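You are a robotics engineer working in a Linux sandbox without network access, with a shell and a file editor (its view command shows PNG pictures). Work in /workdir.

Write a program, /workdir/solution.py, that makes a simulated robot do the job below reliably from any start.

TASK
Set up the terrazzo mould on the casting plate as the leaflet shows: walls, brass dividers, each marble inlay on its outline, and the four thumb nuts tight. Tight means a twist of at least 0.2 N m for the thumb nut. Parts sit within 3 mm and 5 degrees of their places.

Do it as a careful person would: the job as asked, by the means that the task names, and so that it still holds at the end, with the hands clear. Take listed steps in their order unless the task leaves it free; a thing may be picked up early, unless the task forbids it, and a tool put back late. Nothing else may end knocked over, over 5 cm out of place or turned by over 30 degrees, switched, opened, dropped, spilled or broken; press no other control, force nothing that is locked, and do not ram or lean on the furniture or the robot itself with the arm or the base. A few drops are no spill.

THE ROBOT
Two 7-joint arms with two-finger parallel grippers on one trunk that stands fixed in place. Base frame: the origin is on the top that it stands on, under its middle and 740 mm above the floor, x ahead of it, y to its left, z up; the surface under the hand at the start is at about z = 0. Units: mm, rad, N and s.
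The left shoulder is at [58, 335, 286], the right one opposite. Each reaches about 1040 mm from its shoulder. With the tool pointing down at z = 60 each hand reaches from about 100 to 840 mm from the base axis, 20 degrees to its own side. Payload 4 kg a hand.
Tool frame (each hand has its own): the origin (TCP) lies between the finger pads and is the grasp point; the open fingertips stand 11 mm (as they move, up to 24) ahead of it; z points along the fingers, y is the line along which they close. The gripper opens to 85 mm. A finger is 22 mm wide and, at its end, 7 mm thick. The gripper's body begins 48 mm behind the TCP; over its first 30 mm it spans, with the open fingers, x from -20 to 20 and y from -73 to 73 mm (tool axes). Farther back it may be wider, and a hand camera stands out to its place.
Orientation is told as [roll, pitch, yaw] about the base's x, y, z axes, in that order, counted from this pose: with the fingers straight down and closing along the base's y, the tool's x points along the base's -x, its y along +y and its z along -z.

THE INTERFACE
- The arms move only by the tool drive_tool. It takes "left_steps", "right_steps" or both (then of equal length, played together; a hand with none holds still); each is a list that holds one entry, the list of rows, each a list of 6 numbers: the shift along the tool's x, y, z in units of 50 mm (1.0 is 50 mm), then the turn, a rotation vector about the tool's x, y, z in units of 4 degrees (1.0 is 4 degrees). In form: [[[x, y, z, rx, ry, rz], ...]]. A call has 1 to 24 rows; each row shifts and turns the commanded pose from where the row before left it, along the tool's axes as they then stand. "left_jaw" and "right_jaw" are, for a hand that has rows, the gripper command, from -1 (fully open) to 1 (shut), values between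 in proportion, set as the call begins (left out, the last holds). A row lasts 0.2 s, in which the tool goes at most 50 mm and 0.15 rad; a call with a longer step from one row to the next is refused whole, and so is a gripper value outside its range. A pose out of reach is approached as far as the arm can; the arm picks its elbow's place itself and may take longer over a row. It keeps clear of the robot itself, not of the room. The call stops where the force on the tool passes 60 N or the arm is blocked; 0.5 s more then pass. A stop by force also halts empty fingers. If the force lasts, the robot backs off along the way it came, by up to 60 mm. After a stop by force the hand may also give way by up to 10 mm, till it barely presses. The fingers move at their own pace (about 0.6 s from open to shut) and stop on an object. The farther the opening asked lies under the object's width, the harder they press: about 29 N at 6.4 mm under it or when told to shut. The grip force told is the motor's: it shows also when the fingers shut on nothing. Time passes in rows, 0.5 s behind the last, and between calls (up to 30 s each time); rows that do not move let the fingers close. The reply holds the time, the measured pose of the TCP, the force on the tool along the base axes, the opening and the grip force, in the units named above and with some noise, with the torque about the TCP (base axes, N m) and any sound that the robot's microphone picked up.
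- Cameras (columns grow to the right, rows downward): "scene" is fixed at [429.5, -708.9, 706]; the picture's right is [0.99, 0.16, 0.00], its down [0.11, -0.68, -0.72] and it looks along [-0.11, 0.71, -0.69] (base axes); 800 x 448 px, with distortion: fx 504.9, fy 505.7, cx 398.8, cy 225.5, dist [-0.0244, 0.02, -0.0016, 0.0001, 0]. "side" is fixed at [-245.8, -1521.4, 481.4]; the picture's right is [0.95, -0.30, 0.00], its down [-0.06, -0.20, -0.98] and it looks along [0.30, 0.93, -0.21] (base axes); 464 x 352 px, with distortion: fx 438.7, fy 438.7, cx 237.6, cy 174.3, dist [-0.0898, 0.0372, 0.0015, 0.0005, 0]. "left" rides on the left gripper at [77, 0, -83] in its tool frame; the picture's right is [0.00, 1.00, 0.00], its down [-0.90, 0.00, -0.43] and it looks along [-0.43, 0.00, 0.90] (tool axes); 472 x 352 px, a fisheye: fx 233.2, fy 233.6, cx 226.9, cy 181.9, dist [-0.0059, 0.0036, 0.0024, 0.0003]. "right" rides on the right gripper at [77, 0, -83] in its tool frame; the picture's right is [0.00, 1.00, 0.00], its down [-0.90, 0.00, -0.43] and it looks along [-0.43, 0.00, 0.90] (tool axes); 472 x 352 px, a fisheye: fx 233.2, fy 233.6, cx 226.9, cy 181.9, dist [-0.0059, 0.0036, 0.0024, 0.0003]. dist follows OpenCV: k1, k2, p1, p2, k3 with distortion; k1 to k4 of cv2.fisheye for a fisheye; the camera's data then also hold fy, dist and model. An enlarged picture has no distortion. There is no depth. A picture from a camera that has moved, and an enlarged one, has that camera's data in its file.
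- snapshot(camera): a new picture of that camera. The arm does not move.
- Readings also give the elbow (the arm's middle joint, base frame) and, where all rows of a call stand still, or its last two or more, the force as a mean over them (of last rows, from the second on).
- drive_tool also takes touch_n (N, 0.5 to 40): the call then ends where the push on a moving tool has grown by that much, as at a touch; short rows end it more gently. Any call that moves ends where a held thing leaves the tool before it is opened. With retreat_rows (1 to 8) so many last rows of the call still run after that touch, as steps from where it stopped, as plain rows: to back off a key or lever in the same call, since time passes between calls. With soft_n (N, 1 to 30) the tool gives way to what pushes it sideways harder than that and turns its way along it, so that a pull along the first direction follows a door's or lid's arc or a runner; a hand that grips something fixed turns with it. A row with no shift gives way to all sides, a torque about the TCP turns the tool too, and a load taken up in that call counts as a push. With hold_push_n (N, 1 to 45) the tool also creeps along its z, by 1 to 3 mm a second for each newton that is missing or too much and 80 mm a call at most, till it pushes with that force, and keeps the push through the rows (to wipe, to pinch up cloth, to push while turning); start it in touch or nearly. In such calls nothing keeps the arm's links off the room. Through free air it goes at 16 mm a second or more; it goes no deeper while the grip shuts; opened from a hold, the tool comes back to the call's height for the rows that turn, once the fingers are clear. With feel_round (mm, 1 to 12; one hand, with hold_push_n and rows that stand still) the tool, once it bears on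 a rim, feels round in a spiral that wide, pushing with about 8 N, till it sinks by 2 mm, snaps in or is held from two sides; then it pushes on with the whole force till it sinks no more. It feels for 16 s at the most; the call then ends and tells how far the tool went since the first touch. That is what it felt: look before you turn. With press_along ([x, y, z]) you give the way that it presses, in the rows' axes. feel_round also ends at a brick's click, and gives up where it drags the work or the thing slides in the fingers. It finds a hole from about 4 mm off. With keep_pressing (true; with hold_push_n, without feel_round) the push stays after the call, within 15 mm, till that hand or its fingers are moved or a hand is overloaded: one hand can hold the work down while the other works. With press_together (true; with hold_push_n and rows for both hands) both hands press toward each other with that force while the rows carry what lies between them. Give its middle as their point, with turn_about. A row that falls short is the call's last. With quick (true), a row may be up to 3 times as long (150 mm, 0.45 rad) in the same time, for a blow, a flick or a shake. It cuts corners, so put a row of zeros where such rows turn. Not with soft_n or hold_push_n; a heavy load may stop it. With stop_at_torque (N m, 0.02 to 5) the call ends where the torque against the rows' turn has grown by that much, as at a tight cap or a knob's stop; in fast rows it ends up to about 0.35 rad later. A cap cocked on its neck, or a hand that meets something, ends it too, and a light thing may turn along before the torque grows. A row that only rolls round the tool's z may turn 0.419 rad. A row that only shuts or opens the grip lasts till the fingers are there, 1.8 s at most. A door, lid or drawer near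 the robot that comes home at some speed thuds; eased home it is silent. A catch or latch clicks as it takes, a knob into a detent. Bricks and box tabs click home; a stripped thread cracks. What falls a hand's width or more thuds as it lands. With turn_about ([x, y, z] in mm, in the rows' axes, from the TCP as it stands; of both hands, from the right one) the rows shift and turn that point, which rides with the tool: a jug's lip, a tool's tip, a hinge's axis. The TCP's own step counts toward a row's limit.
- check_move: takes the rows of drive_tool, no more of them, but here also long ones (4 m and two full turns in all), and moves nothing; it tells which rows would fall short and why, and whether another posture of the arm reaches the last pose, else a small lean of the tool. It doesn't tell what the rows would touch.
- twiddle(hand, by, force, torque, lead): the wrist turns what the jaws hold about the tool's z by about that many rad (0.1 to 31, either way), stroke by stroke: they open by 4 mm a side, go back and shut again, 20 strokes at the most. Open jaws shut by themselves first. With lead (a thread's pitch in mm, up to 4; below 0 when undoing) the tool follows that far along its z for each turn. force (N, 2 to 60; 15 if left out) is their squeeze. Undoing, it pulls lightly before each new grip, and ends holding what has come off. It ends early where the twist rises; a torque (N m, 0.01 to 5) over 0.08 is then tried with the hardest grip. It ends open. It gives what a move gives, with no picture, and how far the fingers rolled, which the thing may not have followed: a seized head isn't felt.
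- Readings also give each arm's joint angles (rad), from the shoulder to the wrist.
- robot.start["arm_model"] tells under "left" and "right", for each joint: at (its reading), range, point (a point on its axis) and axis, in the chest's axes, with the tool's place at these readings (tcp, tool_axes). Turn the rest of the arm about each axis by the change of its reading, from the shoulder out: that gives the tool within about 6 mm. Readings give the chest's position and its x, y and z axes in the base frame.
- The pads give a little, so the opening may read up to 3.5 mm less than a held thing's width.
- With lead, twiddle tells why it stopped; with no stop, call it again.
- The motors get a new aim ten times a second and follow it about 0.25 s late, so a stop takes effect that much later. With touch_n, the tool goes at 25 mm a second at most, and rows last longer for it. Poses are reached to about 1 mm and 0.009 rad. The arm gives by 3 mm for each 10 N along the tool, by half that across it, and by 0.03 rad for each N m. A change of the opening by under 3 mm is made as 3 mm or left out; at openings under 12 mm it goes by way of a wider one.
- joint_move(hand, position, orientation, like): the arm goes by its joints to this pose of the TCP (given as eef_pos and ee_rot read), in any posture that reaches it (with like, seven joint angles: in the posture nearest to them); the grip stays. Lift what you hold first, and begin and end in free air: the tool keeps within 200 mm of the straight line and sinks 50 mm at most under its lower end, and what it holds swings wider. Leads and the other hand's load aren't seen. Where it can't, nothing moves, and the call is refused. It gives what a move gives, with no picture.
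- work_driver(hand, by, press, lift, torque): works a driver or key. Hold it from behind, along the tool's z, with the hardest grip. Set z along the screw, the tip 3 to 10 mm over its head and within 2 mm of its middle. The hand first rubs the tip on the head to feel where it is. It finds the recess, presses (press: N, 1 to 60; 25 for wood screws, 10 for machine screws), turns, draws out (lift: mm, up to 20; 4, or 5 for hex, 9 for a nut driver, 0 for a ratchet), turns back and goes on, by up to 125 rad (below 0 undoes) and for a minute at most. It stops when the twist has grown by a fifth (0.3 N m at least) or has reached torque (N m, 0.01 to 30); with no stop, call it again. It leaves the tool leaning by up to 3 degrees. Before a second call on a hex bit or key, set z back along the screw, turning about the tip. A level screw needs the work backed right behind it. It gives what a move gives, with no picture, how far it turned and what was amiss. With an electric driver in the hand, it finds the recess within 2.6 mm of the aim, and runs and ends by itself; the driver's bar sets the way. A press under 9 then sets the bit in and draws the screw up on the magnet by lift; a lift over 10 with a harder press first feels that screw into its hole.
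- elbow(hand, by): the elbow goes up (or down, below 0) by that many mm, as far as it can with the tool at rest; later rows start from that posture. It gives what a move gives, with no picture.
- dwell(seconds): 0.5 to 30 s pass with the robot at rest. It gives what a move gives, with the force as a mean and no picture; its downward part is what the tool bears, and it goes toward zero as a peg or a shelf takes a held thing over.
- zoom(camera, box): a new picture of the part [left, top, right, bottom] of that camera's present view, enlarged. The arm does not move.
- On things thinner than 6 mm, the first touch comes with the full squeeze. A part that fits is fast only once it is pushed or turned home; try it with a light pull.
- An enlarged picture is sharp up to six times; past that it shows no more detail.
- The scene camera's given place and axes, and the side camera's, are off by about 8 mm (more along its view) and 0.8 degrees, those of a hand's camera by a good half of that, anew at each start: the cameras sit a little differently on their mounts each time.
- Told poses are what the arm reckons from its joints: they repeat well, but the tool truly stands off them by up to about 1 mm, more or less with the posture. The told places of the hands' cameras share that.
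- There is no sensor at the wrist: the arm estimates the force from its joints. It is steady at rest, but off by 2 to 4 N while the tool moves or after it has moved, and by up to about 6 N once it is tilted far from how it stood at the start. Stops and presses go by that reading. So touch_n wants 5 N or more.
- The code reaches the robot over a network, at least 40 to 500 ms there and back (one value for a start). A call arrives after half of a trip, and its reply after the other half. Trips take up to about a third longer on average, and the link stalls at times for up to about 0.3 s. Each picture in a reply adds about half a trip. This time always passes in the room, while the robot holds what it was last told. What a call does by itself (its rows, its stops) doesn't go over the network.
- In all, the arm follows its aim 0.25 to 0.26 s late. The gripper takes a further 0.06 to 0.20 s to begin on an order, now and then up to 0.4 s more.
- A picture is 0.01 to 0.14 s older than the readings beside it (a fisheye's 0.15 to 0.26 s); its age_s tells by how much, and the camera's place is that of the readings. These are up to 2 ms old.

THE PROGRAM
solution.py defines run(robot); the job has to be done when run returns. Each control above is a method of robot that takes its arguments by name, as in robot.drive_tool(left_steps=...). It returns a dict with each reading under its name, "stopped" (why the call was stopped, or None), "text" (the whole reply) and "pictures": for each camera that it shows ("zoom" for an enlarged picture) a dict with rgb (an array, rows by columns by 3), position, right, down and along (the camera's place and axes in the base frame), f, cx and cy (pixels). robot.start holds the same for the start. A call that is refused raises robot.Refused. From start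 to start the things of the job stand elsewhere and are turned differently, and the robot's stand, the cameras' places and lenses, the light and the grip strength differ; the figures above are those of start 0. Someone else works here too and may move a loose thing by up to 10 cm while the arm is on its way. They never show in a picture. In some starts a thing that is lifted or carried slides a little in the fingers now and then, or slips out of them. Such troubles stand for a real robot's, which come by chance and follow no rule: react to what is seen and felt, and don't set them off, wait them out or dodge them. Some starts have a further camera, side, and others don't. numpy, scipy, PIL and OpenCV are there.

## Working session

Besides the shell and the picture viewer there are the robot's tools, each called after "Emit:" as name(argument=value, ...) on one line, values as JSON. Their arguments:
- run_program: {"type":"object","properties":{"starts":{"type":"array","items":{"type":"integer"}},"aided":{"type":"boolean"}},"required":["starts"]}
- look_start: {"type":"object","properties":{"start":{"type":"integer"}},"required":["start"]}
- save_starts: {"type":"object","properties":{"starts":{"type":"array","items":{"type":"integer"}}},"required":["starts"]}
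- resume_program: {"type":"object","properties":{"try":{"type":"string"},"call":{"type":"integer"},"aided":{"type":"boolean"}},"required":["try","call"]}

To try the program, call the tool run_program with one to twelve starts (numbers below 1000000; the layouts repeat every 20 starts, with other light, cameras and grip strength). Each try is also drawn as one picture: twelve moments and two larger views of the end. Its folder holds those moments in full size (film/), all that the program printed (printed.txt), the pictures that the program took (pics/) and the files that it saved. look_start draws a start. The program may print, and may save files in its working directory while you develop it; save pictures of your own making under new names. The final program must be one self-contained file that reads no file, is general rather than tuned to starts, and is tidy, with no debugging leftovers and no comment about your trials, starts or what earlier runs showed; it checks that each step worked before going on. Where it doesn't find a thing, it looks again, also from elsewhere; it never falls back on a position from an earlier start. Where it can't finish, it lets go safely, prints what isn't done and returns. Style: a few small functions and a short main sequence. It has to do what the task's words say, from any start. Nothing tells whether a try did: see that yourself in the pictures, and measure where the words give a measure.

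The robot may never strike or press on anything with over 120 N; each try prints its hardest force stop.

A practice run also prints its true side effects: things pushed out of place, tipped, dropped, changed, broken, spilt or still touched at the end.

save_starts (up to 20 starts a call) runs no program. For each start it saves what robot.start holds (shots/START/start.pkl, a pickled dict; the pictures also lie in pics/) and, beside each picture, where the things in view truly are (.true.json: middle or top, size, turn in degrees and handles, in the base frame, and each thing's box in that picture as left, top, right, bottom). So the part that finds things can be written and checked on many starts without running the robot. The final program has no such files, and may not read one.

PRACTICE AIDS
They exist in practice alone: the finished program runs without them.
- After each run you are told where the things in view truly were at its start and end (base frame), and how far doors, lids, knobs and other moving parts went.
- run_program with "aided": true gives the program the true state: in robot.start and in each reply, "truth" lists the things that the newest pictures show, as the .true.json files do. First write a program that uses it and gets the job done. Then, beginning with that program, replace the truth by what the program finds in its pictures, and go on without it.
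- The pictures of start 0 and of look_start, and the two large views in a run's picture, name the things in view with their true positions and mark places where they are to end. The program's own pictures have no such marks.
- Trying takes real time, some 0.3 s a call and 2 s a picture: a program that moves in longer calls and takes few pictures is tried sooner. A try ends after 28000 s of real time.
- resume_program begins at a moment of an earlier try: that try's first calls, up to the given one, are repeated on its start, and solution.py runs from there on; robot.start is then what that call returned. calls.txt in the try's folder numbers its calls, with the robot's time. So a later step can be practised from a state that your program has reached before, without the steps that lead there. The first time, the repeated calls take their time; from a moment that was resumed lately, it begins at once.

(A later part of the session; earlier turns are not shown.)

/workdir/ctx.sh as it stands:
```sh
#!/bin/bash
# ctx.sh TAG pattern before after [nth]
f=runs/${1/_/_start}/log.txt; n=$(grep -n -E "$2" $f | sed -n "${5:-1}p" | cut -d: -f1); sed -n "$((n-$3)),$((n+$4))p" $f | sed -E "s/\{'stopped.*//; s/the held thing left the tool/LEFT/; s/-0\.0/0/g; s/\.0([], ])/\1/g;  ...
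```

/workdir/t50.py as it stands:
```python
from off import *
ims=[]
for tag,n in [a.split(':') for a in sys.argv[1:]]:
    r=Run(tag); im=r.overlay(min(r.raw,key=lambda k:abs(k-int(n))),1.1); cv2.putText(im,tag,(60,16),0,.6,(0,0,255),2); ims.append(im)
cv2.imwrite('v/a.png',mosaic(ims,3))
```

```bash
cd /workdir; cat > ev.sh <<'E'
#!/bin/bash
# events per try
for d in runs/$1_start${2:-*}; do echo "== ${d#runs/}"; grep -E '^PUT FAILED|DROP|TOPPLE|!!|GAVE|Error|^END|hand_over|VACANT|found.*\[\(|LOWELBOW' $d/log.txt | grep -v -E "!! dropped|found.*\[5, 6, 8" | sed -E "s/^ *//; s/, / /g; s/-0\.0/0/g; s/\.[0-9]([] ])/\1/g; s/(found) [a-z ]*\[[0-9 ]* ([0-9]+)\]/\1 \2/" | cut -c1-${W:-120} | uniq | head -${N:-40}; done
E
chmod +x ev.sh; N=22 ./ev.sh 017
```

```text
== 017_start0
!! the end wall isn't where it was call 157
found 161 [('end wall' 0.66 [188 464 0 67] 'TRUE [0 0 0] yaw 0 tilt 0')]
DROP long divider [383 0 72 2 -1 90] on plate
found 261 [('long divider' 0 [549 -9 0 93] 'TRUE [19 164 15] yaw -4 tilt 0')]
!! no way to take a long divider call 261
PUT FAILED long divider no way to take a long divider
END real 1817 cpu 666 calls 262 pics 68
== 017_start1
DROP short divider [406 -297 96 15 -1 28] 
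found 225 [('short divider' 0.95 [385 -265 6 -0] 'TRUE [0 -3 0] yaw 0 tilt 15')]
!! the short divider isn't where it was call 289
found 293 [('short divider/0' 0.57 [455 -315 18 -129] 'TRUE [0 5 -7] yaw 176 tilt 99')]
!! the fingers missed the short divider call 307
found 313 [('short divider/0' 0.64 [459 -317 18 -133] 'TRUE [1 0 -7] yaw -179 tilt 99')]
!! the fingers missed the short divider call 328
found 334 [('short divider' 0.65 [447 -226 0 90] 'TRUE [-93 -11 0] yaw -43 tilt 99')]
!! the fingers missed the short divider call 351
found 357 [('short divider' 0.55 [550 -137 0 92] 'TRUE [-177 100 0] yaw -46 tilt 99')]
!! no way to take a short divider call 357
PUT FAILED short divider no way to take a short divider
END real 1307 cpu 190 calls 358 pics 86
== 017_start18
found 22 [('side wall' 0.89 [370 75 0 178] 'TRUE [-0 -0 0] yaw -0 tilt 0') ('side wall' 0.84 [457 154 0 -175] 'TRUE [-0 
found 22 [('end wall' 0.88 [218 208 0 100] 'TRUE [-0 -0 0] yaw -0 tilt 0') ('end wall' 0.71 [513 252 0 2] 'TRUE [0 -0 0]
found 22 [('long divider' 0.82 [331 -335 0 177] 'TRUE [-0 -0 0] yaw -0 tilt 0')]
found 22 [('short divider' 0.91 [384 -460 6 -0] 'TRUE [0 0 0] yaw 0 tilt 0') ('short divider' 0 [384 -420 6 -0] 'TRUE [0
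found 22 [('black hexagon inlay' 0.92 [153 20 0 11] 'TRUE [-0 0 0] yaw -0 tilt 0') ('black hexagon inlay' 0 [175 95 0 48
found 22 [('blue round inlay' 0.85 [178 -330 0 0] 'TRUE [-0 0 0] yaw -0 tilt 0') ('blue round inlay' 0.81 [508 -330 0 0]
found 22 [('red square inlay' 0.84 [155 -152 0 86] 'TRUE [0 -0 0] yaw 1 tilt 0') ('red square inlay' 0.82 [259 -157 0 25
found 22 [('green round inlay' 0 [179 -237 0 0] 'TRUE [-0 0 0] yaw 0 tilt 0') ('green round inlay' 0 [220 -419 0 0] 'TRU
found 22 [('thumb nut' 0.84 [329 226 0 0] '') ('thumb nut' 0.83 [450 324 0 0] '') ('thumb nut' 0.78 [505 -19 0 0] '') ('
!! the side wall isn't where it was call 103
found 108 [('side wall' 0.59 [413 120 0 -177] 'TRUE [-117 -1 0] yaw 0 tilt 0')]
!! the side wall isn't where it was call 117
found 126 [('side wall' 0.92 [530 126 0 -177] 'TRUE [-0 -0 0] yaw 0 tilt 0')]
!! the side wall slipped out call 144
found 149 [('side wall/1' 0.78 [285 137 0 -179] 'TRUE [-116 -1 0] yaw 0 tilt 90')]
!! the arm fell short call 154
!! the arm fell short call 186
!! the arm fell short call 202
found 208 [('side wall/1' 0.97 [401 139 0 0] 'TRUE [0 0 0] yaw -180 tilt 90')]
hand_over
DROP side wall [390 55 153 27 -11 -51] on plate
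found 232 [('side wall/1' 0.66 [408 31 0 -114] 'TRUE [-1 -0 13] yaw 180 tilt 92')]
== 017_start2
found 22 [('side wall' 0.89 [344 95 0 -177] 'TRUE [-0 -0 0] yaw -0 tilt 0') ('side wall' 0.87 [353 13 0 -177] 'TRUE [-0 
found 22 [('end wall' 0.87 [409 341 0 63] 'TRUE [0 -0 0] yaw -0 tilt 0') ('end wall' 0.86 [254 159 0 -161] 'TRUE [0 -0 0
found 22 [('long divider' 0 [385 -431 6 -0] 'TRUE [-0 1 0] yaw 0 tilt 0')]
found 22 [('short divider' 0.93 [384 -511 6 -0] 'TRUE [0 1 0] yaw 0 tilt 0') ('short divider' 0.93 [384 -550 6 -0] 'TRUE
found 22 [('black hexagon inlay' 0.89 [142 -18 0 41] 'TRUE [-0 -0 0] yaw 1 tilt 0') ('black hexagon inlay' 0.81 [50 -430
found 22 [('blue round inlay' 0.88 [339 -384 0 0] 'TRUE [0 0 0] yaw -0 tilt 0') ('blue round inlay' 0.82 [111 -246 0 0] 
found 22 [('red square inlay' 0 [149 -425 0 49] 'TRUE [-0 0 0] yaw -0 tilt 0') ('red square inlay' 0.77 [239 -310 0 10] 
found 22 [('green round inlay' 0.84 [194 -157 0 0] 'TRUE [-0 -0 0] yaw -0 tilt 0') ('green round inlay' 0.76 [476 -393 0
found 22 [('thumb nut' 0.94 [298 331 0 0] '') ('thumb nut' 0.87 [338 218 0 0] '') ('thumb nut' 0.83 [467 208 0 0] '') ('
DROP long divider [413 -331 101 31 -0 -34] on plate
found 246 [('long divider/0' 0.64 [536 -509 0 142] 'TRUE [171 -29 27] yaw 163 tilt 81')]
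!! the long divider isn't where it was call 253
found 257 [('long divider' 0.66 [555 -319 6 87] 'TRUE [-68 135 11] yaw 38 tilt 81')]
!! no way to take a long divider call 257
PUT FAILED long divider no way to take a long divider
END real 1878 cpu 653 calls 258 pics 74
== 017_start3
DROP blue round inlay [348 -61 73 20 9 41] on plate
found 431 [('blue round inlay' 0.89 [351 -80 15 0] 'TRUE [0 -0 0] yaw 0 tilt 0')]
!! no way to take a blue round inlay call 431
PUT FAILED blue round inlay no way to take a blue round inlay
!! no way to take a blue round inlay call 431
PUT FAILED blue round inlay no way to take a blue round inlay
DROP red square inlay [276 -318 49 2 7 0] 
found 544 [('red square inlay' 0.85 [210 -297 0 44] 'TRUE [0 0 0] yaw -1 tilt 180')]
!! the red square inlay can't be brought to its place call 793
PUT FAILED red square inlay the red square inlay can't be brought to its place
DROP thumb nut [251 157 71 2 29 -89] 
found 1000 [('thumb nut' 0.89 [251 158 0 0] '')]
VACANT 3
END real 6265 cpu 2206 calls 1066 pics 242
== 017_start4
DROP side wall [447 -50 86 -9 0 104] on plate
found 131 [('side wall/1' 0.71 [495 -136 0 122] 'TRUE [89 -14 15] yaw -0 tilt 90')]
!! no way to take a side wall call 131
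PUT FAILED side wall no way to take a side wall
END real 755 cpu 144 calls 132 pics 43
== 017_start6
DROP end wall [479 134 84 -2 3 -26] on plate
found 168 [('end wall' 0.62 [235 451 0 173] 'TRUE [6 11 0] yaw 180 tilt 0')]
!! no way to take a end wall call 168
PUT FAILED end wall no way to take a end wall
END real 945 cpu 235 calls 169 pics 51
== 017_start9
found 22 [('side wall' 0.83 [269 298 0 -92] 'TRUE [-1 0 0] yaw -0 tilt 0') ('side wall' 0.82 [386 85 0 179] 'TRUE [-1 -0
found 22 [('end wall' 0.68 [413 383 0 74] 'TRUE [0 -0 0] yaw -0 tilt 0') ('end wall' 0.58 [630 188 0 105] 'TRUE [-0 -2 0
found 22 [('long divider' 0.88 [383 -380 6 -0] 'TRUE [1 0 0] yaw 0 tilt 0')]
found 22 [('short divider' 0.93 [384 -459 6 -0] 'TRUE [0 -0 0] yaw 0 tilt 0') ('short divider' 0.91 [384 -499 6 -0] 'TRU
found 22 [('black hexagon inlay' 0.83 [208 -9 0 57] 'TRUE [1 0 0] yaw -0 tilt 0') ('black hexagon inlay' 0.76 [256 -201 
found 22 [('blue round inlay' 0.82 [496 -92 0 0] 'TRUE [1 1 0] yaw -0 tilt 0') ('blue round inlay' 0.79 [218 -457 0 0] '
found 22 [('red square inlay' 0.87 [416 -331 0 84] 'TRUE [0 -0 0] yaw 0 tilt 0') ('red square inlay' 0.69 [326 150 0 23]
found 22 [('green round inlay' 0.83 [384 271 0 0] 'TRUE [0 0 0] yaw -0 tilt 0') ('green round inlay' 0.69 [169 -164 0 0]
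found 22 [('thumb nut' 0.81 [385 29 0 0] '') ('thumb nut' 0.79 [515 222 0 0] '') ('thumb nut' 0.78 [403 192 0 0] '') ('t
DROP end wall [405 -247 87 -7 2 2] on plate
found 164 [('end wall/1' 0.56 [643 192 0 -74] 'TRUE [1 -11 9] yaw -179 tilt 0')]
!! the end wall doesn't go in call 246
!! the end wall doesn't go in call 333
!! the end wall doesn't go in call 426
!! the end wall isn't seen in the hand call 465
!! the end wall doesn't go in call 551
!! the arm fell short call 630
!! the end wall doesn't go in call 720
!! the end wall isn't seen in the hand call 764
!! the end wall isn't seen in the hand call 836
!! the end wall doesn't go in call 920
!! the end wall can't be brought to its place call 1027
```

```bash
cd /workdir && W=150 ./ctx.sh 017_0 "end wall isn't where" 9 0 1; echo ...; W=200 ./ctx.sh 017_18 "slipped" 3 0 1;  W=330 ./ctx.sh 017_18 "fell short" 4 0 1; W=230 ./ctx.sh 017_18 "fell short" 3 0 2; grep -c LOWELBOW runs/017*/log.txt | tr '\n' ' '; python t50.py 017_0:157 017_0:156 017_0:161 017_1:292 017_4:130 017_9:163
```

```text
PUT end wall [-121 0] call 151 real 652
 approach
 plan end wall left c10.6 off19 d18 p-15 r0 o25 RELAY [196.6 461.3 0 0 0 67.5]
 #153 l 1 {'left_jaw': -0.18} t283 [385 -120.6 103.6] F [1.3 -1.2 -1.7] g 50    
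 #154 l 24  t289 [377.9 410.2 116.6] F [2.7 -1.7 1.2] g 50    
 #155 l 14  t292 [208.1 484.6 122.1] F [3.1 0.1 -1.3] g 50    
 #156 l 2  t293 [206 484.3 120.2] F [2.6 0.4 -0.3] g 50    
 fit [157] end wall 0.44 [196.7 459.2 0 0 0 67.4] d [-1.9 -0.9 0 0 0 -0.2] TRUE [2 10.3 0] yaw 1 tilt 0
 fit [157] end wall 0.40 [197.2 459.8 0 0 0 -112.4] d [1.2 1.1 0 0 0 0.1] TRUE [-1.3 -10.5 0] yaw -180 tilt 0
 !! the end wall isn't where it was call 157
...
 #143 l 5  t294 [530.6 125.2 60.8] F [0.3 0.5 -0.8] g 24.1    
 set_in
 #144 l 24  t297 [336 210.1 86] F [0 -1.3 1.2] g 0   STOP in row 9 (left hand): LEFT 
 !! the side wall slipped out call 144
 plan black hexagon inlay right c1.3 off0 d18 p0 r0 o41  [175.1 95.2 0 0 0 108.3]
 #152 r 1 {'right_jaw': -0.18} t322 [111.1 -630.7 320.6] F [1.5 0.3 0.8] g 50.4    
 #153 r 24  t327 [399.7 -112.2 152.7] F [1.8 -0.1 0] g 50.4    
 #154 r 11  t328 [357.9 -43.6 136.7] F [1 0.8 0.2] g 50.4    {'right hand out of reach approached as far as the arm can': 'row 3 (row 3: joint 1 at its end (1 is at the shoulder); short by 21 mm and 0.07 rad)'}
 !! the arm fell short call 154
 #184 r 1 {'right_jaw': -0.18} t370 [108.2 -628.7 319.4] F [1.5 0.2 0.3] g 50.4    
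 #185 r 24  t376 [498.1 -243 200.8] F [1.5 -0.8 0.7] g 50.4    
 #186 r 18  t378 [447.8 -32.9 168.2] F [1.3 0.4 0.6] g 50.4    {'right hand out of reach approached as far as the arm can': 'row 7 (row 7: joint 1 at its end (1 is at the shoulder); short by 5 mm and 0.017 rad)'}
 !! the arm fell short call 186
runs/017_start0/log.txt:0 runs/017_start1/log.txt:0 runs/017_start18/log.txt:0 runs/017_start2/log.txt:0 runs/017_start3/log.txt:0 runs/017_start4/log.txt:0 runs/017_start6/log.txt:0 runs/017_start9/log.txt:0 
```

View /workdir/v/a.png

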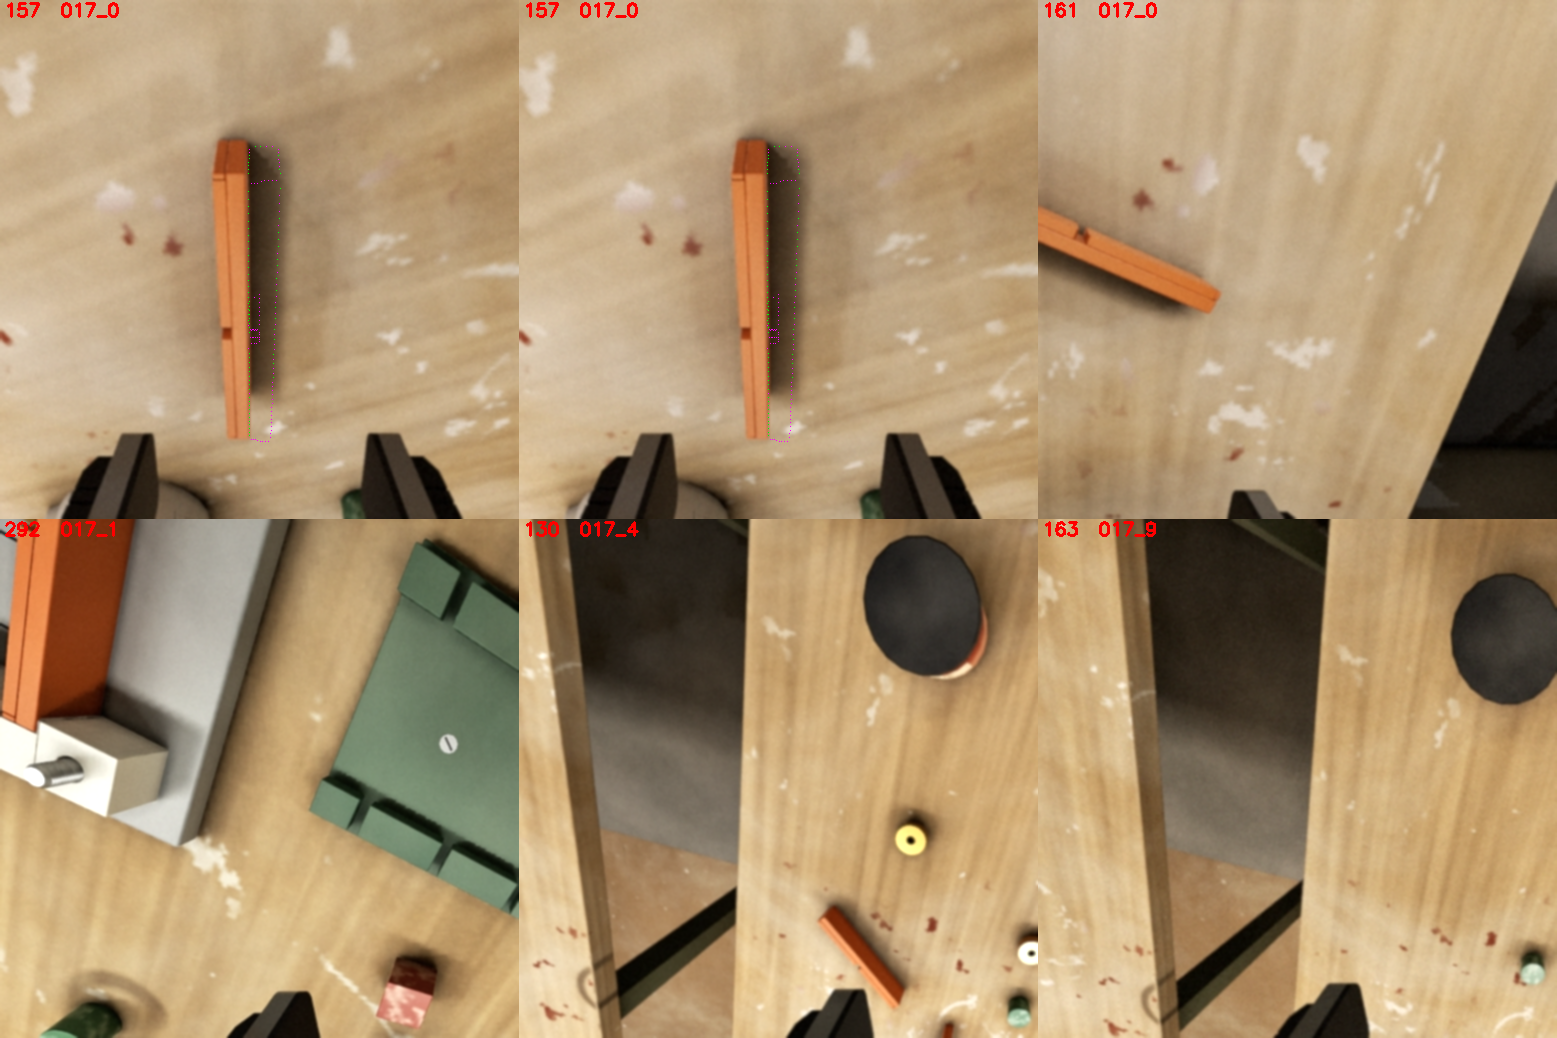

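```bash
cd /workdir && ls && wc -l src/* && cat mk.sh && cat src/1_*.py src/2_*.py
```

```text
ba.py
base.py
cal.pkl
cams_011_0.pkl
cams_011_2.pkl
collect_tail.py
ctx.sh
dev_tail.py
ev.sh
exp_tail.py
inject_tail.py
mk.sh
mv.py
off.py
old
ov.py
pics
recal.pkl
rep.sh
resume_tail.py
runs
shots
sl.py
solution.py
src
start0
t1.py
t10.py
t11.py
t12.py
t13.py
t14.py
t15.py
t16.py
t17.py
t18.py
t19.py
t2.py
t20.py
t21.py
t22.py
t23.py
t24.py
t25.py
t26.py
t27.py
t28.py
t3.py
t30.py
t31.py
t32.py
t33.py
t34.py
t35.py
t36.py
t37.py
t38.py
t39.py
t4.py
t40.py
t41.py
t5.py
t50.py
t51.py
t52.py
t53.py
t54.py
t6.py
t7.py
t8.py
t9.py
topple_tail.py
u.py
v
x0.pkl
y0.pkl
   82 src/1_geometry.py
  315 src/2_things.py
  150 src/3_vision.py
  158 src/4_finding.py
  192 src/5_arm.py
  180 src/6_planning.py
  172 src/7_bench.py
  344 src/8_job.py
 1593 total
#!/bin/bash
# mk.sh [final | extra tail files]
cd /workdir
if [ "$1" = final ]; then cat src/*.py > solution.py; else cat src/*.py dev_tail.py "$@" > solution.py; fi
python -c "import ast;ast.parse(open('solution.py').read())"
"""Sets up the terrazzo mould: walls, dividers, inlays and thumb nuts, in the leaflet's order.

Lengths are in mm. A pose is a 4 x 4 matrix in the base frame. A thing's own frame has its
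origin under its middle, x along its length and z up.
"""
import contextlib
import functools
import heapq
import itertools
from dataclasses import dataclass, field, replace

import cv2
import numpy as np
from scipy import ndimage, optimize
from scipy.spatial.transform import Rotation

PI = np.pi
DOWN = np.diag([1.0, -1.0, -1.0, 1.0])


class Trouble(Exception):
    """A step didn't go as planned; `lost` is a thing that is no longer where it was."""

    def __init__(self, what, lost=None):
        super().__init__(what)
        self.lost = lost


# ---------------------------------------------------------------- geometry

def frame(x=0.0, y=0.0, z=0.0, yaw=0.0):
    c, s = np.cos(yaw), np.sin(yaw)
    return np.array([[c, -s, 0, x], [s, c, 0, y], [0, 0, 1, z], [0, 0, 0, 1.0]])


def motion(twist):
    """The pose for a shift and a rotation vector."""
    pose = frame(*twist[:3])
    pose[:3, :3] = Rotation.from_rotvec(twist[3:]).as_matrix()
    return pose


def turn(axis, angle):
    return motion(np.eye(6)[3 + axis] * angle)


def raised(pose, height):
    return frame(z=height) @ pose


def between(a, b):
    """The shift and rotation vector from pose a to pose b, in a's axes."""
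    step = inverse(a) @ b
    return np.r_[step[:3, 3], Rotation.from_matrix(step[:3, :3]).as_rotvec()]


def inverse(pose):
    return np.linalg.inv(pose)


def apply(pose, points):
    return np.asarray(points, float) @ pose[:3, :3].T + pose[:3, 3]


def heading(pose):
    return np.arctan2(pose[1, 0], pose[0, 0])


def wrap(angle, period=2 * PI):
    return (angle + period / 2) % period - period / 2


def norm(vectors):
    return np.linalg.norm(vectors, axis=-1)


def unit(vectors):
    return vectors / np.maximum(norm(vectors), 1e-9)[..., None]


def grid(*axes):
    return np.stack(np.meshgrid(*axes, indexing="ij"), -1).reshape(-1, len(axes))


# ---------------------------------------------------------------- solids

@dataclass
class Solid:
    """A box with its middle at pose; its upright edges are rounded with radius `corner`."""
    pose: np.ndarray
    half: np.ndarray
    corner: float = 0.0

    def moved(self, pose):
        return Solid(pose @ self.pose, self.half, self.corner)

    def distance(self, points):
        out = np.abs(apply(inverse(self.pose), points)) - self.half
        flat = out[..., :2] + self.corner
        side = norm(np.maximum(flat, 0)) + np.minimum(flat.max(-1), 0) - self.corner
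        both = np.stack([side, out[..., 2]], -1)
        return norm(np.maximum(both, 0)) + np.minimum(both.max(-1), 0)

    def hides(self, points, eye):
        start = apply(inverse(self.pose), eye)
        ray = apply(inverse(self.pose), points) - start + 1e-9
        a, b = (-self.half - start) / ray, (self.half - start) / ray
        enter, leave = np.minimum(a, b).max(-1), np.maximum(a, b).min(-1)
        return (enter < leave) & (enter > 0) & (enter < 1 - 1.5 / norm(ray))

    def skin(self, spacing):
        """Points all over the surface."""
        points = grid(*[np.linspace(-h, h, int(2 * h / spacing) + 2) for h in self.half])
        points = points[(np.abs(points) > self.half - 1e-6).any(1)]
        core = np.clip(points[:, :2], self.corner - self.half[:2], self.half[:2] - self.corner)
        bulge = points[:, :2] - core
        points[:, :2] = core + unit(bulge) * np.minimum(norm(bulge), self.corner)[:, None]
        return apply(self.pose, points)


def box(xs, ys, zs, corner=0.0):
    ends = np.array([xs, ys, zs], float)
    return Solid(frame(*ends.mean(1)), np.abs(ends[:, 1] - ends[:, 0]) / 2, corner)


def post(radius, bottom, top, x=0.0, y=0.0):
    return box((x - radius, x + radius), (y - radius, y + radius), (bottom, top), radius)


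def clearance(points, solids):
    """The least distance from any of the points to any of the solids, up to 40."""
    points = np.ascontiguousarray(points.reshape(-1, 3).T)
    low, high, least = points.min(1), points.max(1), 40.0
    for solid in solids:
        middle, extent = solid.pose[:3, 3], np.abs(solid.pose[:3, :3]) @ solid.half + max(least, 0)
        if (middle + extent > low).all() and (middle - extent < high).all():
            near = (np.abs(points - middle[:, None]) < extent[:, None]).all(0)
            least = solid.distance(points[:, near].T).min(initial=least)
    return least


def tip_reach(gap):
    """How far the fingertips stand ahead of the TCP at this opening."""
    return 11 + 0.93 * (np.sqrt(57.1 ** 2 - (gap / 2 - 4.9) ** 2) - 43)


def hand_solids(gap):
    """The fingers with their links, the gripper's body and its cameras, in the tool frame."""
    tip, solids = tip_reach(gap), []
    for side in (1, -1):
        for width, inner, outer, zs in ((11, 0, 7, (tip - 39, tip)), (8, 7, 13, (tip - 39, tip - 7)),
                                        (18, 4, 18, (-55, tip - 40)), (13, 18, 33, (-55, tip - 42)),
                                        (13, 33, max(34, 56 - gap / 2), (-55, tip - 54))):
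            solids.append(box((-width, width), side * (gap / 2 + np.array([inner, outer])), zs))
    return solids + [box((-20, 20), (-73, 73), (-92, -56)), box((-52, 38), (-42, 42), (-120, -80), 25),
                     box((58, 98), (-18, 18), (-118, -78)), box((35, 78), (-46, 46), (-170, -130)),
                     post(44, -310, -120)]


# ---------------------------------------------------------------- what the things look like

def ngon(sides, radius, x=0.0, y=0.0):
    angles = np.arange(sides) * 2 * PI / sides
    return np.c_[x + radius * np.cos(angles), y + radius * np.sin(angles)]


def oblong(length, width, slots=(), depth=0.0):
    """An outline, anticlockwise, with slots (middle, width) cut into its +y side."""
    x, y = length / 2, width / 2
    corners = [(-x, y), (-x, -y), (x, -y), (x, y)]
    for middle, wide in sorted(slots, reverse=True):
        a, b = middle + wide / 2, middle - wide / 2
        corners += [(a, y), (a, y - depth), (b, y - depth), (b, y)]
    return np.array(corners, float)


def edge(a, b, faces=((0, 0, 1), (0, 0, 1)), style=0, spacing=2.5):
    """Samples along an edge, a row each: point, direction, the two faces' normals and the style.

    Style 0 is a step in colour, 1 a printed line, 2 an edge that shows only in silhouette.
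    """
    a, b = np.array(a, float), np.array(b, float)
    count = max(1, int(norm(b - a) / spacing))
    shares = (np.arange(count) + 1.0) / (count + 1)
    return np.array([np.r_[a + (b - a) * t, unit(b - a), faces[0], faces[1], style] for t in shares])


def moved_edges(pose, edges):
    vectors = [edges[:, k:k + 3] @ pose[:3, :3].T for k in (3, 6, 9)]
    return np.column_stack([apply(pose, edges[:, :3]), *vectors, edges[:, 12]])


def sides_of(outline):
    for a, b in zip(outline, np.roll(outline, -1, 0)):
        yield a, b, np.r_[unit(b - a)[::-1] * [1, -1], 0]


def marks(outline, z, style=0, up=1):
    faces = [(0, 0, up)] * 2
    return np.vstack([edge([*a, z], [*b, z], faces, style) for a, b, _ in sides_of(outline)])


def prism(outline, bottom, top, spacing=2.5):
    sides, rows = list(sides_of(outline)), []
    for (a, b, out), (_, _, before) in zip(sides, sides[-1:] + sides):
        fine = spacing if norm(b - a) > 15 or len(outline) > 28 else 1.2
        rows += [edge([*a, top], [*b, top], [out, (0, 0, 1)], 0, fine),
                 edge([*a, bottom], [*b, bottom], [out, (0, 0, -1)], 0, 2 * fine),
                 edge([*a, bottom], [*a, top], [out, before], 2, 3)]
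    return np.vstack(rows)


def notches(places, half_width, ys, z, up=1):
    return np.vstack([edge((x + side * half_width, ys[0], z), (x + side * half_width, ys[1], z), [(0, 0, up)] * 2, 0, 0.7)
                      for x in places for side in (1, -1)])


@dataclass(eq=False)
class Kind:
    name: str
    colour: str
    outline: np.ndarray          # of the top face
    height: float
    symmetry: int                # turns about z that leave it alike; 0 for a round thing
    count: int
    edges: np.ndarray = None
    solids: list = None
    core: tuple = ()             # solids that hide some of its own edges
    righted: "Kind" = None       # of a fallen thing: how it stands after the next quarter turn
    rest: np.ndarray = field(default_factory=frame)  # the upright part's frame in this one's

    def __post_init__(self):
        self.half = np.r_[self.outline.max(0), self.height / 2]
        self.small = self.half[0] < 20
        self.top = np.c_[grid(np.linspace(-0.8, 0.8, 9), [-0.4, 0, 0.4]) * self.half[:2], np.full(27, self.height)]
        if self.edges is None:
            self.edges = prism(self.outline * (1 - 0.3 / self.half[1]), 0.3, self.height - 0.3)
        if self.solids is None:
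            corner = {0: self.half[0], 6: 11}.get(self.symmetry, 0)
            self.solids = [Solid(frame(z=self.height / 2), self.half, corner)]

    @property
    def part(self):
        return self.righted.part if self.righted else self

    @property
    def turns(self):
        """The turns about z that leave it alike."""
        count = self.symmetry or 24
        return [frame(yaw=2 * PI * k / count) for k in range(count)]

    def skin(self):
        return self.solids[0].skin(6)

    def gripped(self):
        """The kind with more weight on its cross edges, which alone tell how it lies along the fingers."""
        across = (np.abs(self.edges[:, 4]) > 0.9) | self.small
        return replace(self, edges=np.vstack([self.edges[~across][::3], *[self.edges[across]] * 3]))

    def moved(self, pose):
        return replace(self, edges=moved_edges(pose, self.edges), core=[solid.moved(pose) for solid in self.core])


def side_wall():
    outline = oblong(306, 24, [(x, 6) for x in (-58, 0, 58)] + [(-121, 13.4), (121, 13.4)], 5)
    holes = [marks(ngon(20, 4.5, x), z, up=up) for x in (-139, 139) for z, up in ((28, 1), (0, -1))]
    lips = [notches((-58, 0, 58), 1.9, (7, 12), 25.5), notches((-121, 121), 5.5, (7, 12), 25.5)]
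    return Kind("side wall", "white", outline, 28, 1, 2, np.vstack([prism(outline, 0, 28, 4), *holes, *lips]),
                core=[box((-130, 130), (-10, 6.5), (1, 27.5))])


def end_wall():
    """A wall whose slotted side is bevelled at the top, beside the slot and at both ends."""
    bottom = oblong(122.6, 9.6, [(0, 3.8)], 3.8)
    half = np.array([(61.2, -4.8), (61.2, 1), (60.1, 1), (60.1, 4.8), (3.1, 4.8), (3.1, 1)])
    top = np.vstack([half, half[::-1] * [-1, 1]])
    rows = [edges[np.abs(edges[:, 2] - z) < span] for edges, z, span in
            ((prism(top, 0, 27.7), 27.7, 0.1), (prism(bottom, 0.2, 25.7), 0, 25.6))]
    return Kind("end wall", "orange", oblong(123, 10, [(0, 6)], 4), 28, 1, 2, np.vstack([*rows, notches([0], 1.9, (1, 5), 25.5)]),
                core=[box((-30, 30), (-3, 0.5), (1, 27))])


def divider(name, length, count, top_notches=()):
    """A strip with bevelled lower corners; the parts between top notches are bevelled above too."""
    x = length / 2
    top = [(x, 22), (x - 1.2, 24)] if top_notches else [(x, 24)]
    top += [(middle + dx, z) for middle in top_notches for dx, z in ((3.1, 24), (1.9, 22), (-1.9, 22), (-3.1, 24)) if middle + dx > 0]
    half = np.array([(x - 1.2, 0), (x, 2), *top])
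    sides = list(sides_of(np.vstack([half, half[::-1] * [-1, 1]])))
    rows = []
    for (a, b, out), (_, _, before) in zip(sides, sides[-1:] + sides):
        rows += [edge([*a, z], [*b, z], [out, (0, 0, np.sign(z))]) for z in (-1.6, 1.6) if norm(b - a) > 5]
        rows += [edge([*a, -1.5], [*a, 1.5], [out, before], 0, 0.7)]
    return Kind(name, "brass", oblong(length, 3), 24, 2, count, moved_edges(turn(0, PI / 2), np.vstack(rows)))


def nut():
    edges = np.vstack([prism(ngon(32, 13.75), 7, 18.1), marks(ngon(24, 4.35), 18.1)])
    return Kind("thumb nut", "brass", ngon(32, 14), 19, 0, 4, edges, core=[post(9.5, 7.5, 17.5)])


def fallen(kind, tip, symmetry, righted=None, more_edges=()):
    """The kind as it lies on the bench after tipping over by this turn."""
    edges = np.vstack([kind.edges, *more_edges])
    if kind.symmetry:
        edges[:, 12] = 0
    points = apply(tip, edges[:, :3])
    low, size = points.min(0), np.ptp(points, axis=0)
    rest = frame(*-low - size * [0.5, 0.5, 0]) @ tip
    outline = oblong(*size[:2]) if symmetry else kind.outline
    return Kind(kind.name, kind.colour, outline, size[2], symmetry, kind.count, moved_edges(rest, edges),
                core=[solid.moved(rest) for solid in kind.core], righted=righted or kind, rest=rest)


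@functools.cache
def lies_of(kind):
    """The ways in which a dropped part can come to rest other than upright."""
    if kind is NUT:
        collar = [prism(ngon(32, 8.2), -0.7, 7), marks(ngon(24, 4.35), -0.7, up=-1)]
        on_rim, leaning = [fallen(kind, turn(1, np.radians(angle)), 1, None, collar) for angle in (90, 58.5)]
        return [on_rim, leaning, fallen(kind, turn(1, PI), 0, on_rim, collar)]
    if kind in INLAYS:
        return [] if kind is RED else [fallen(kind, turn(1, PI / 2) @ turn(2, PI / 6), 2)]
    if kind in DIVIDERS:
        cuts = notches((-58, 0, 58), 1.9, (12, 22), 1.5) if kind is LONG_DIVIDER else notches([0, 0], 1.9, (2, 12), 1.5)
        face = np.vstack([cuts, edge((-kind.half[0], 2, 1.5), (kind.half[0], 2, 1.5))])
        return [fallen(kind, turn(0, -PI / 2), 1, None, [moved_edges(turn(0, PI / 2), face)])]
    return [fallen(kind, turn(0, side * PI / 2), 1) for side in (1, -1)]


def plate():
    lines = [marks(shape, 0, style=1) for shape in PLATE_MARKS]
    tips = [marks(ngon(16, 3.35, x, y), STUD) for x, y in STUDS]
    solids = [box((-165, 165), (-100, 100), (-PLATE_TOP, 0))] + [post(4, 0, STUD, x, y) for x, y in STUDS]
    return Kind("plate", "white", oblong(330, 200), 0, 2, 1, np.vstack(lines + tips), solids)


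def leaflet():
    """A sheet on a stand; its frame lies under the middle of the foot edge, with y to the back."""
    lean = frame(z=2) @ turn(0, np.radians(60))
    corners = apply(lean, [(-212, 304, 0), (-212, 0, 0), (212, 0, 0), (212, 304, 0)])
    edges = np.vstack([edge(a, b, [lean[:3, 2]] * 2, spacing=6) for a, b in zip(corners, corners[1:])])
    solids = [box((-214, 214), (0, 306), (-8, 0)).moved(lean), box((-214, 214), (0, 200), (0, 4)),
              box((-214, 214), (40, 152), (0, 65)), box((-214, 214), (90, 152), (0, 150))]
    return Kind("leaflet", "white", oblong(424, 4), 2, 1, 1, edges, solids)


PLATE_TOP, STUD, RACK_TOP = 15.0, 41.3, 18.0
STUDS = [(x, y) for y in (70, -70) for x in (139, -139)]
SIDE_WALL, END_WALL, NUT = side_wall(), end_wall(), nut()
LONG_DIVIDER, SHORT_DIVIDER = divider("long divider", 238, 1, (58, 0)), divider("short divider", 123, 3)
BLACK = Kind("black hexagon inlay", "black", ngon(6, 15), 24, 6, 2)
BLUE = Kind("blue round inlay", "blue", ngon(32, 13), 24, 0, 2)
RED = Kind("red square inlay", "red", oblong(24, 24), 24, 4, 2)
GREEN = Kind("green round inlay", "green", ngon(32, 13), 24, 0, 2)
DIVIDERS, INLAYS = [LONG_DIVIDER, SHORT_DIVIDER], [BLACK, BLUE, RED, GREEN]

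# The leaflet's plan in the plate's frame: x runs to the reader's right, y away from the reader.
HALF_TURNS = (frame(), frame(yaw=PI))
INLAY_PLACES = [(kind, half @ frame(x, 29, 0, PI / 4 * (kind is RED)))
                for kind, x in zip(INLAYS, (-87, -29, 29, 87)) for half in HALF_TURNS]
STEPS = [[(SIDE_WALL, half @ frame(y=-70)) for half in HALF_TURNS],
         [(END_WALL, half @ frame(x=121, yaw=PI / 2)) for half in HALF_TURNS],
         [(LONG_DIVIDER, frame())],
         [(SHORT_DIVIDER, frame(x=x, yaw=PI / 2)) for x in (-58, 0, 58)],
         INLAY_PLACES,
         [(NUT, frame(x, y, 28)) for x, y in STUDS]]
PARTS = [SIDE_WALL, END_WALL, *DIVIDERS, *INLAYS, NUT]

PLATE_MARKS = [{BLACK: ngon(6, 17.05), RED: ngon(4, 18.9)}.get(kind, ngon(32, 14.95)) + pose[:2, 3] for kind, pose in INLAY_PLACES]
PLATE, LEAFLET = plate(), leaflet()
JAR = Kind("jar", "black", ngon(32, 37), 95, 0, 1)
RACK = Kind("rack", "green", oblong(160, 109), 6, 2, 1,
            np.vstack([marks(oblong(160, 109), 6)] + [marks(oblong(160, 18) + (0, y), RACK_TOP) for y in (-45, 45)]),
            [box((-80, 80), (-55, 55), (0, 6))] + [box((-80, 80), (y - 9, y + 9), (0, RACK_TOP)) for y in (-45, 45)])
BACK = Kind("wall of the room", "white", oblong(1200, 2), 0, 1, 1, edge((-650, 0, 0), (600, 0, 0), spacing=6),
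            [box((-1500, 1500), (0, 200), (0, 1500))])
TABLE = box((-2000, 2000), (-2000, 2000), (-100, 0))
TRUNK = [post(49, 0, 60), box((-130, 62), (-32, 32), (0, 120)),
         box((-22, 22), (-22, 22), (0, 900)).moved(frame(z=100) @ turn(1, -0.24))]


@dataclass(eq=False)
class Thing:
    kind: Kind
    pose: np.ndarray
    score: float = 1.0

    @property
    def solids(self):
        return [solid.moved(self.pose) for solid in self.kind.solids]


def solids_of(things):
    return [solid for thing in things for solid in thing.solids]
```

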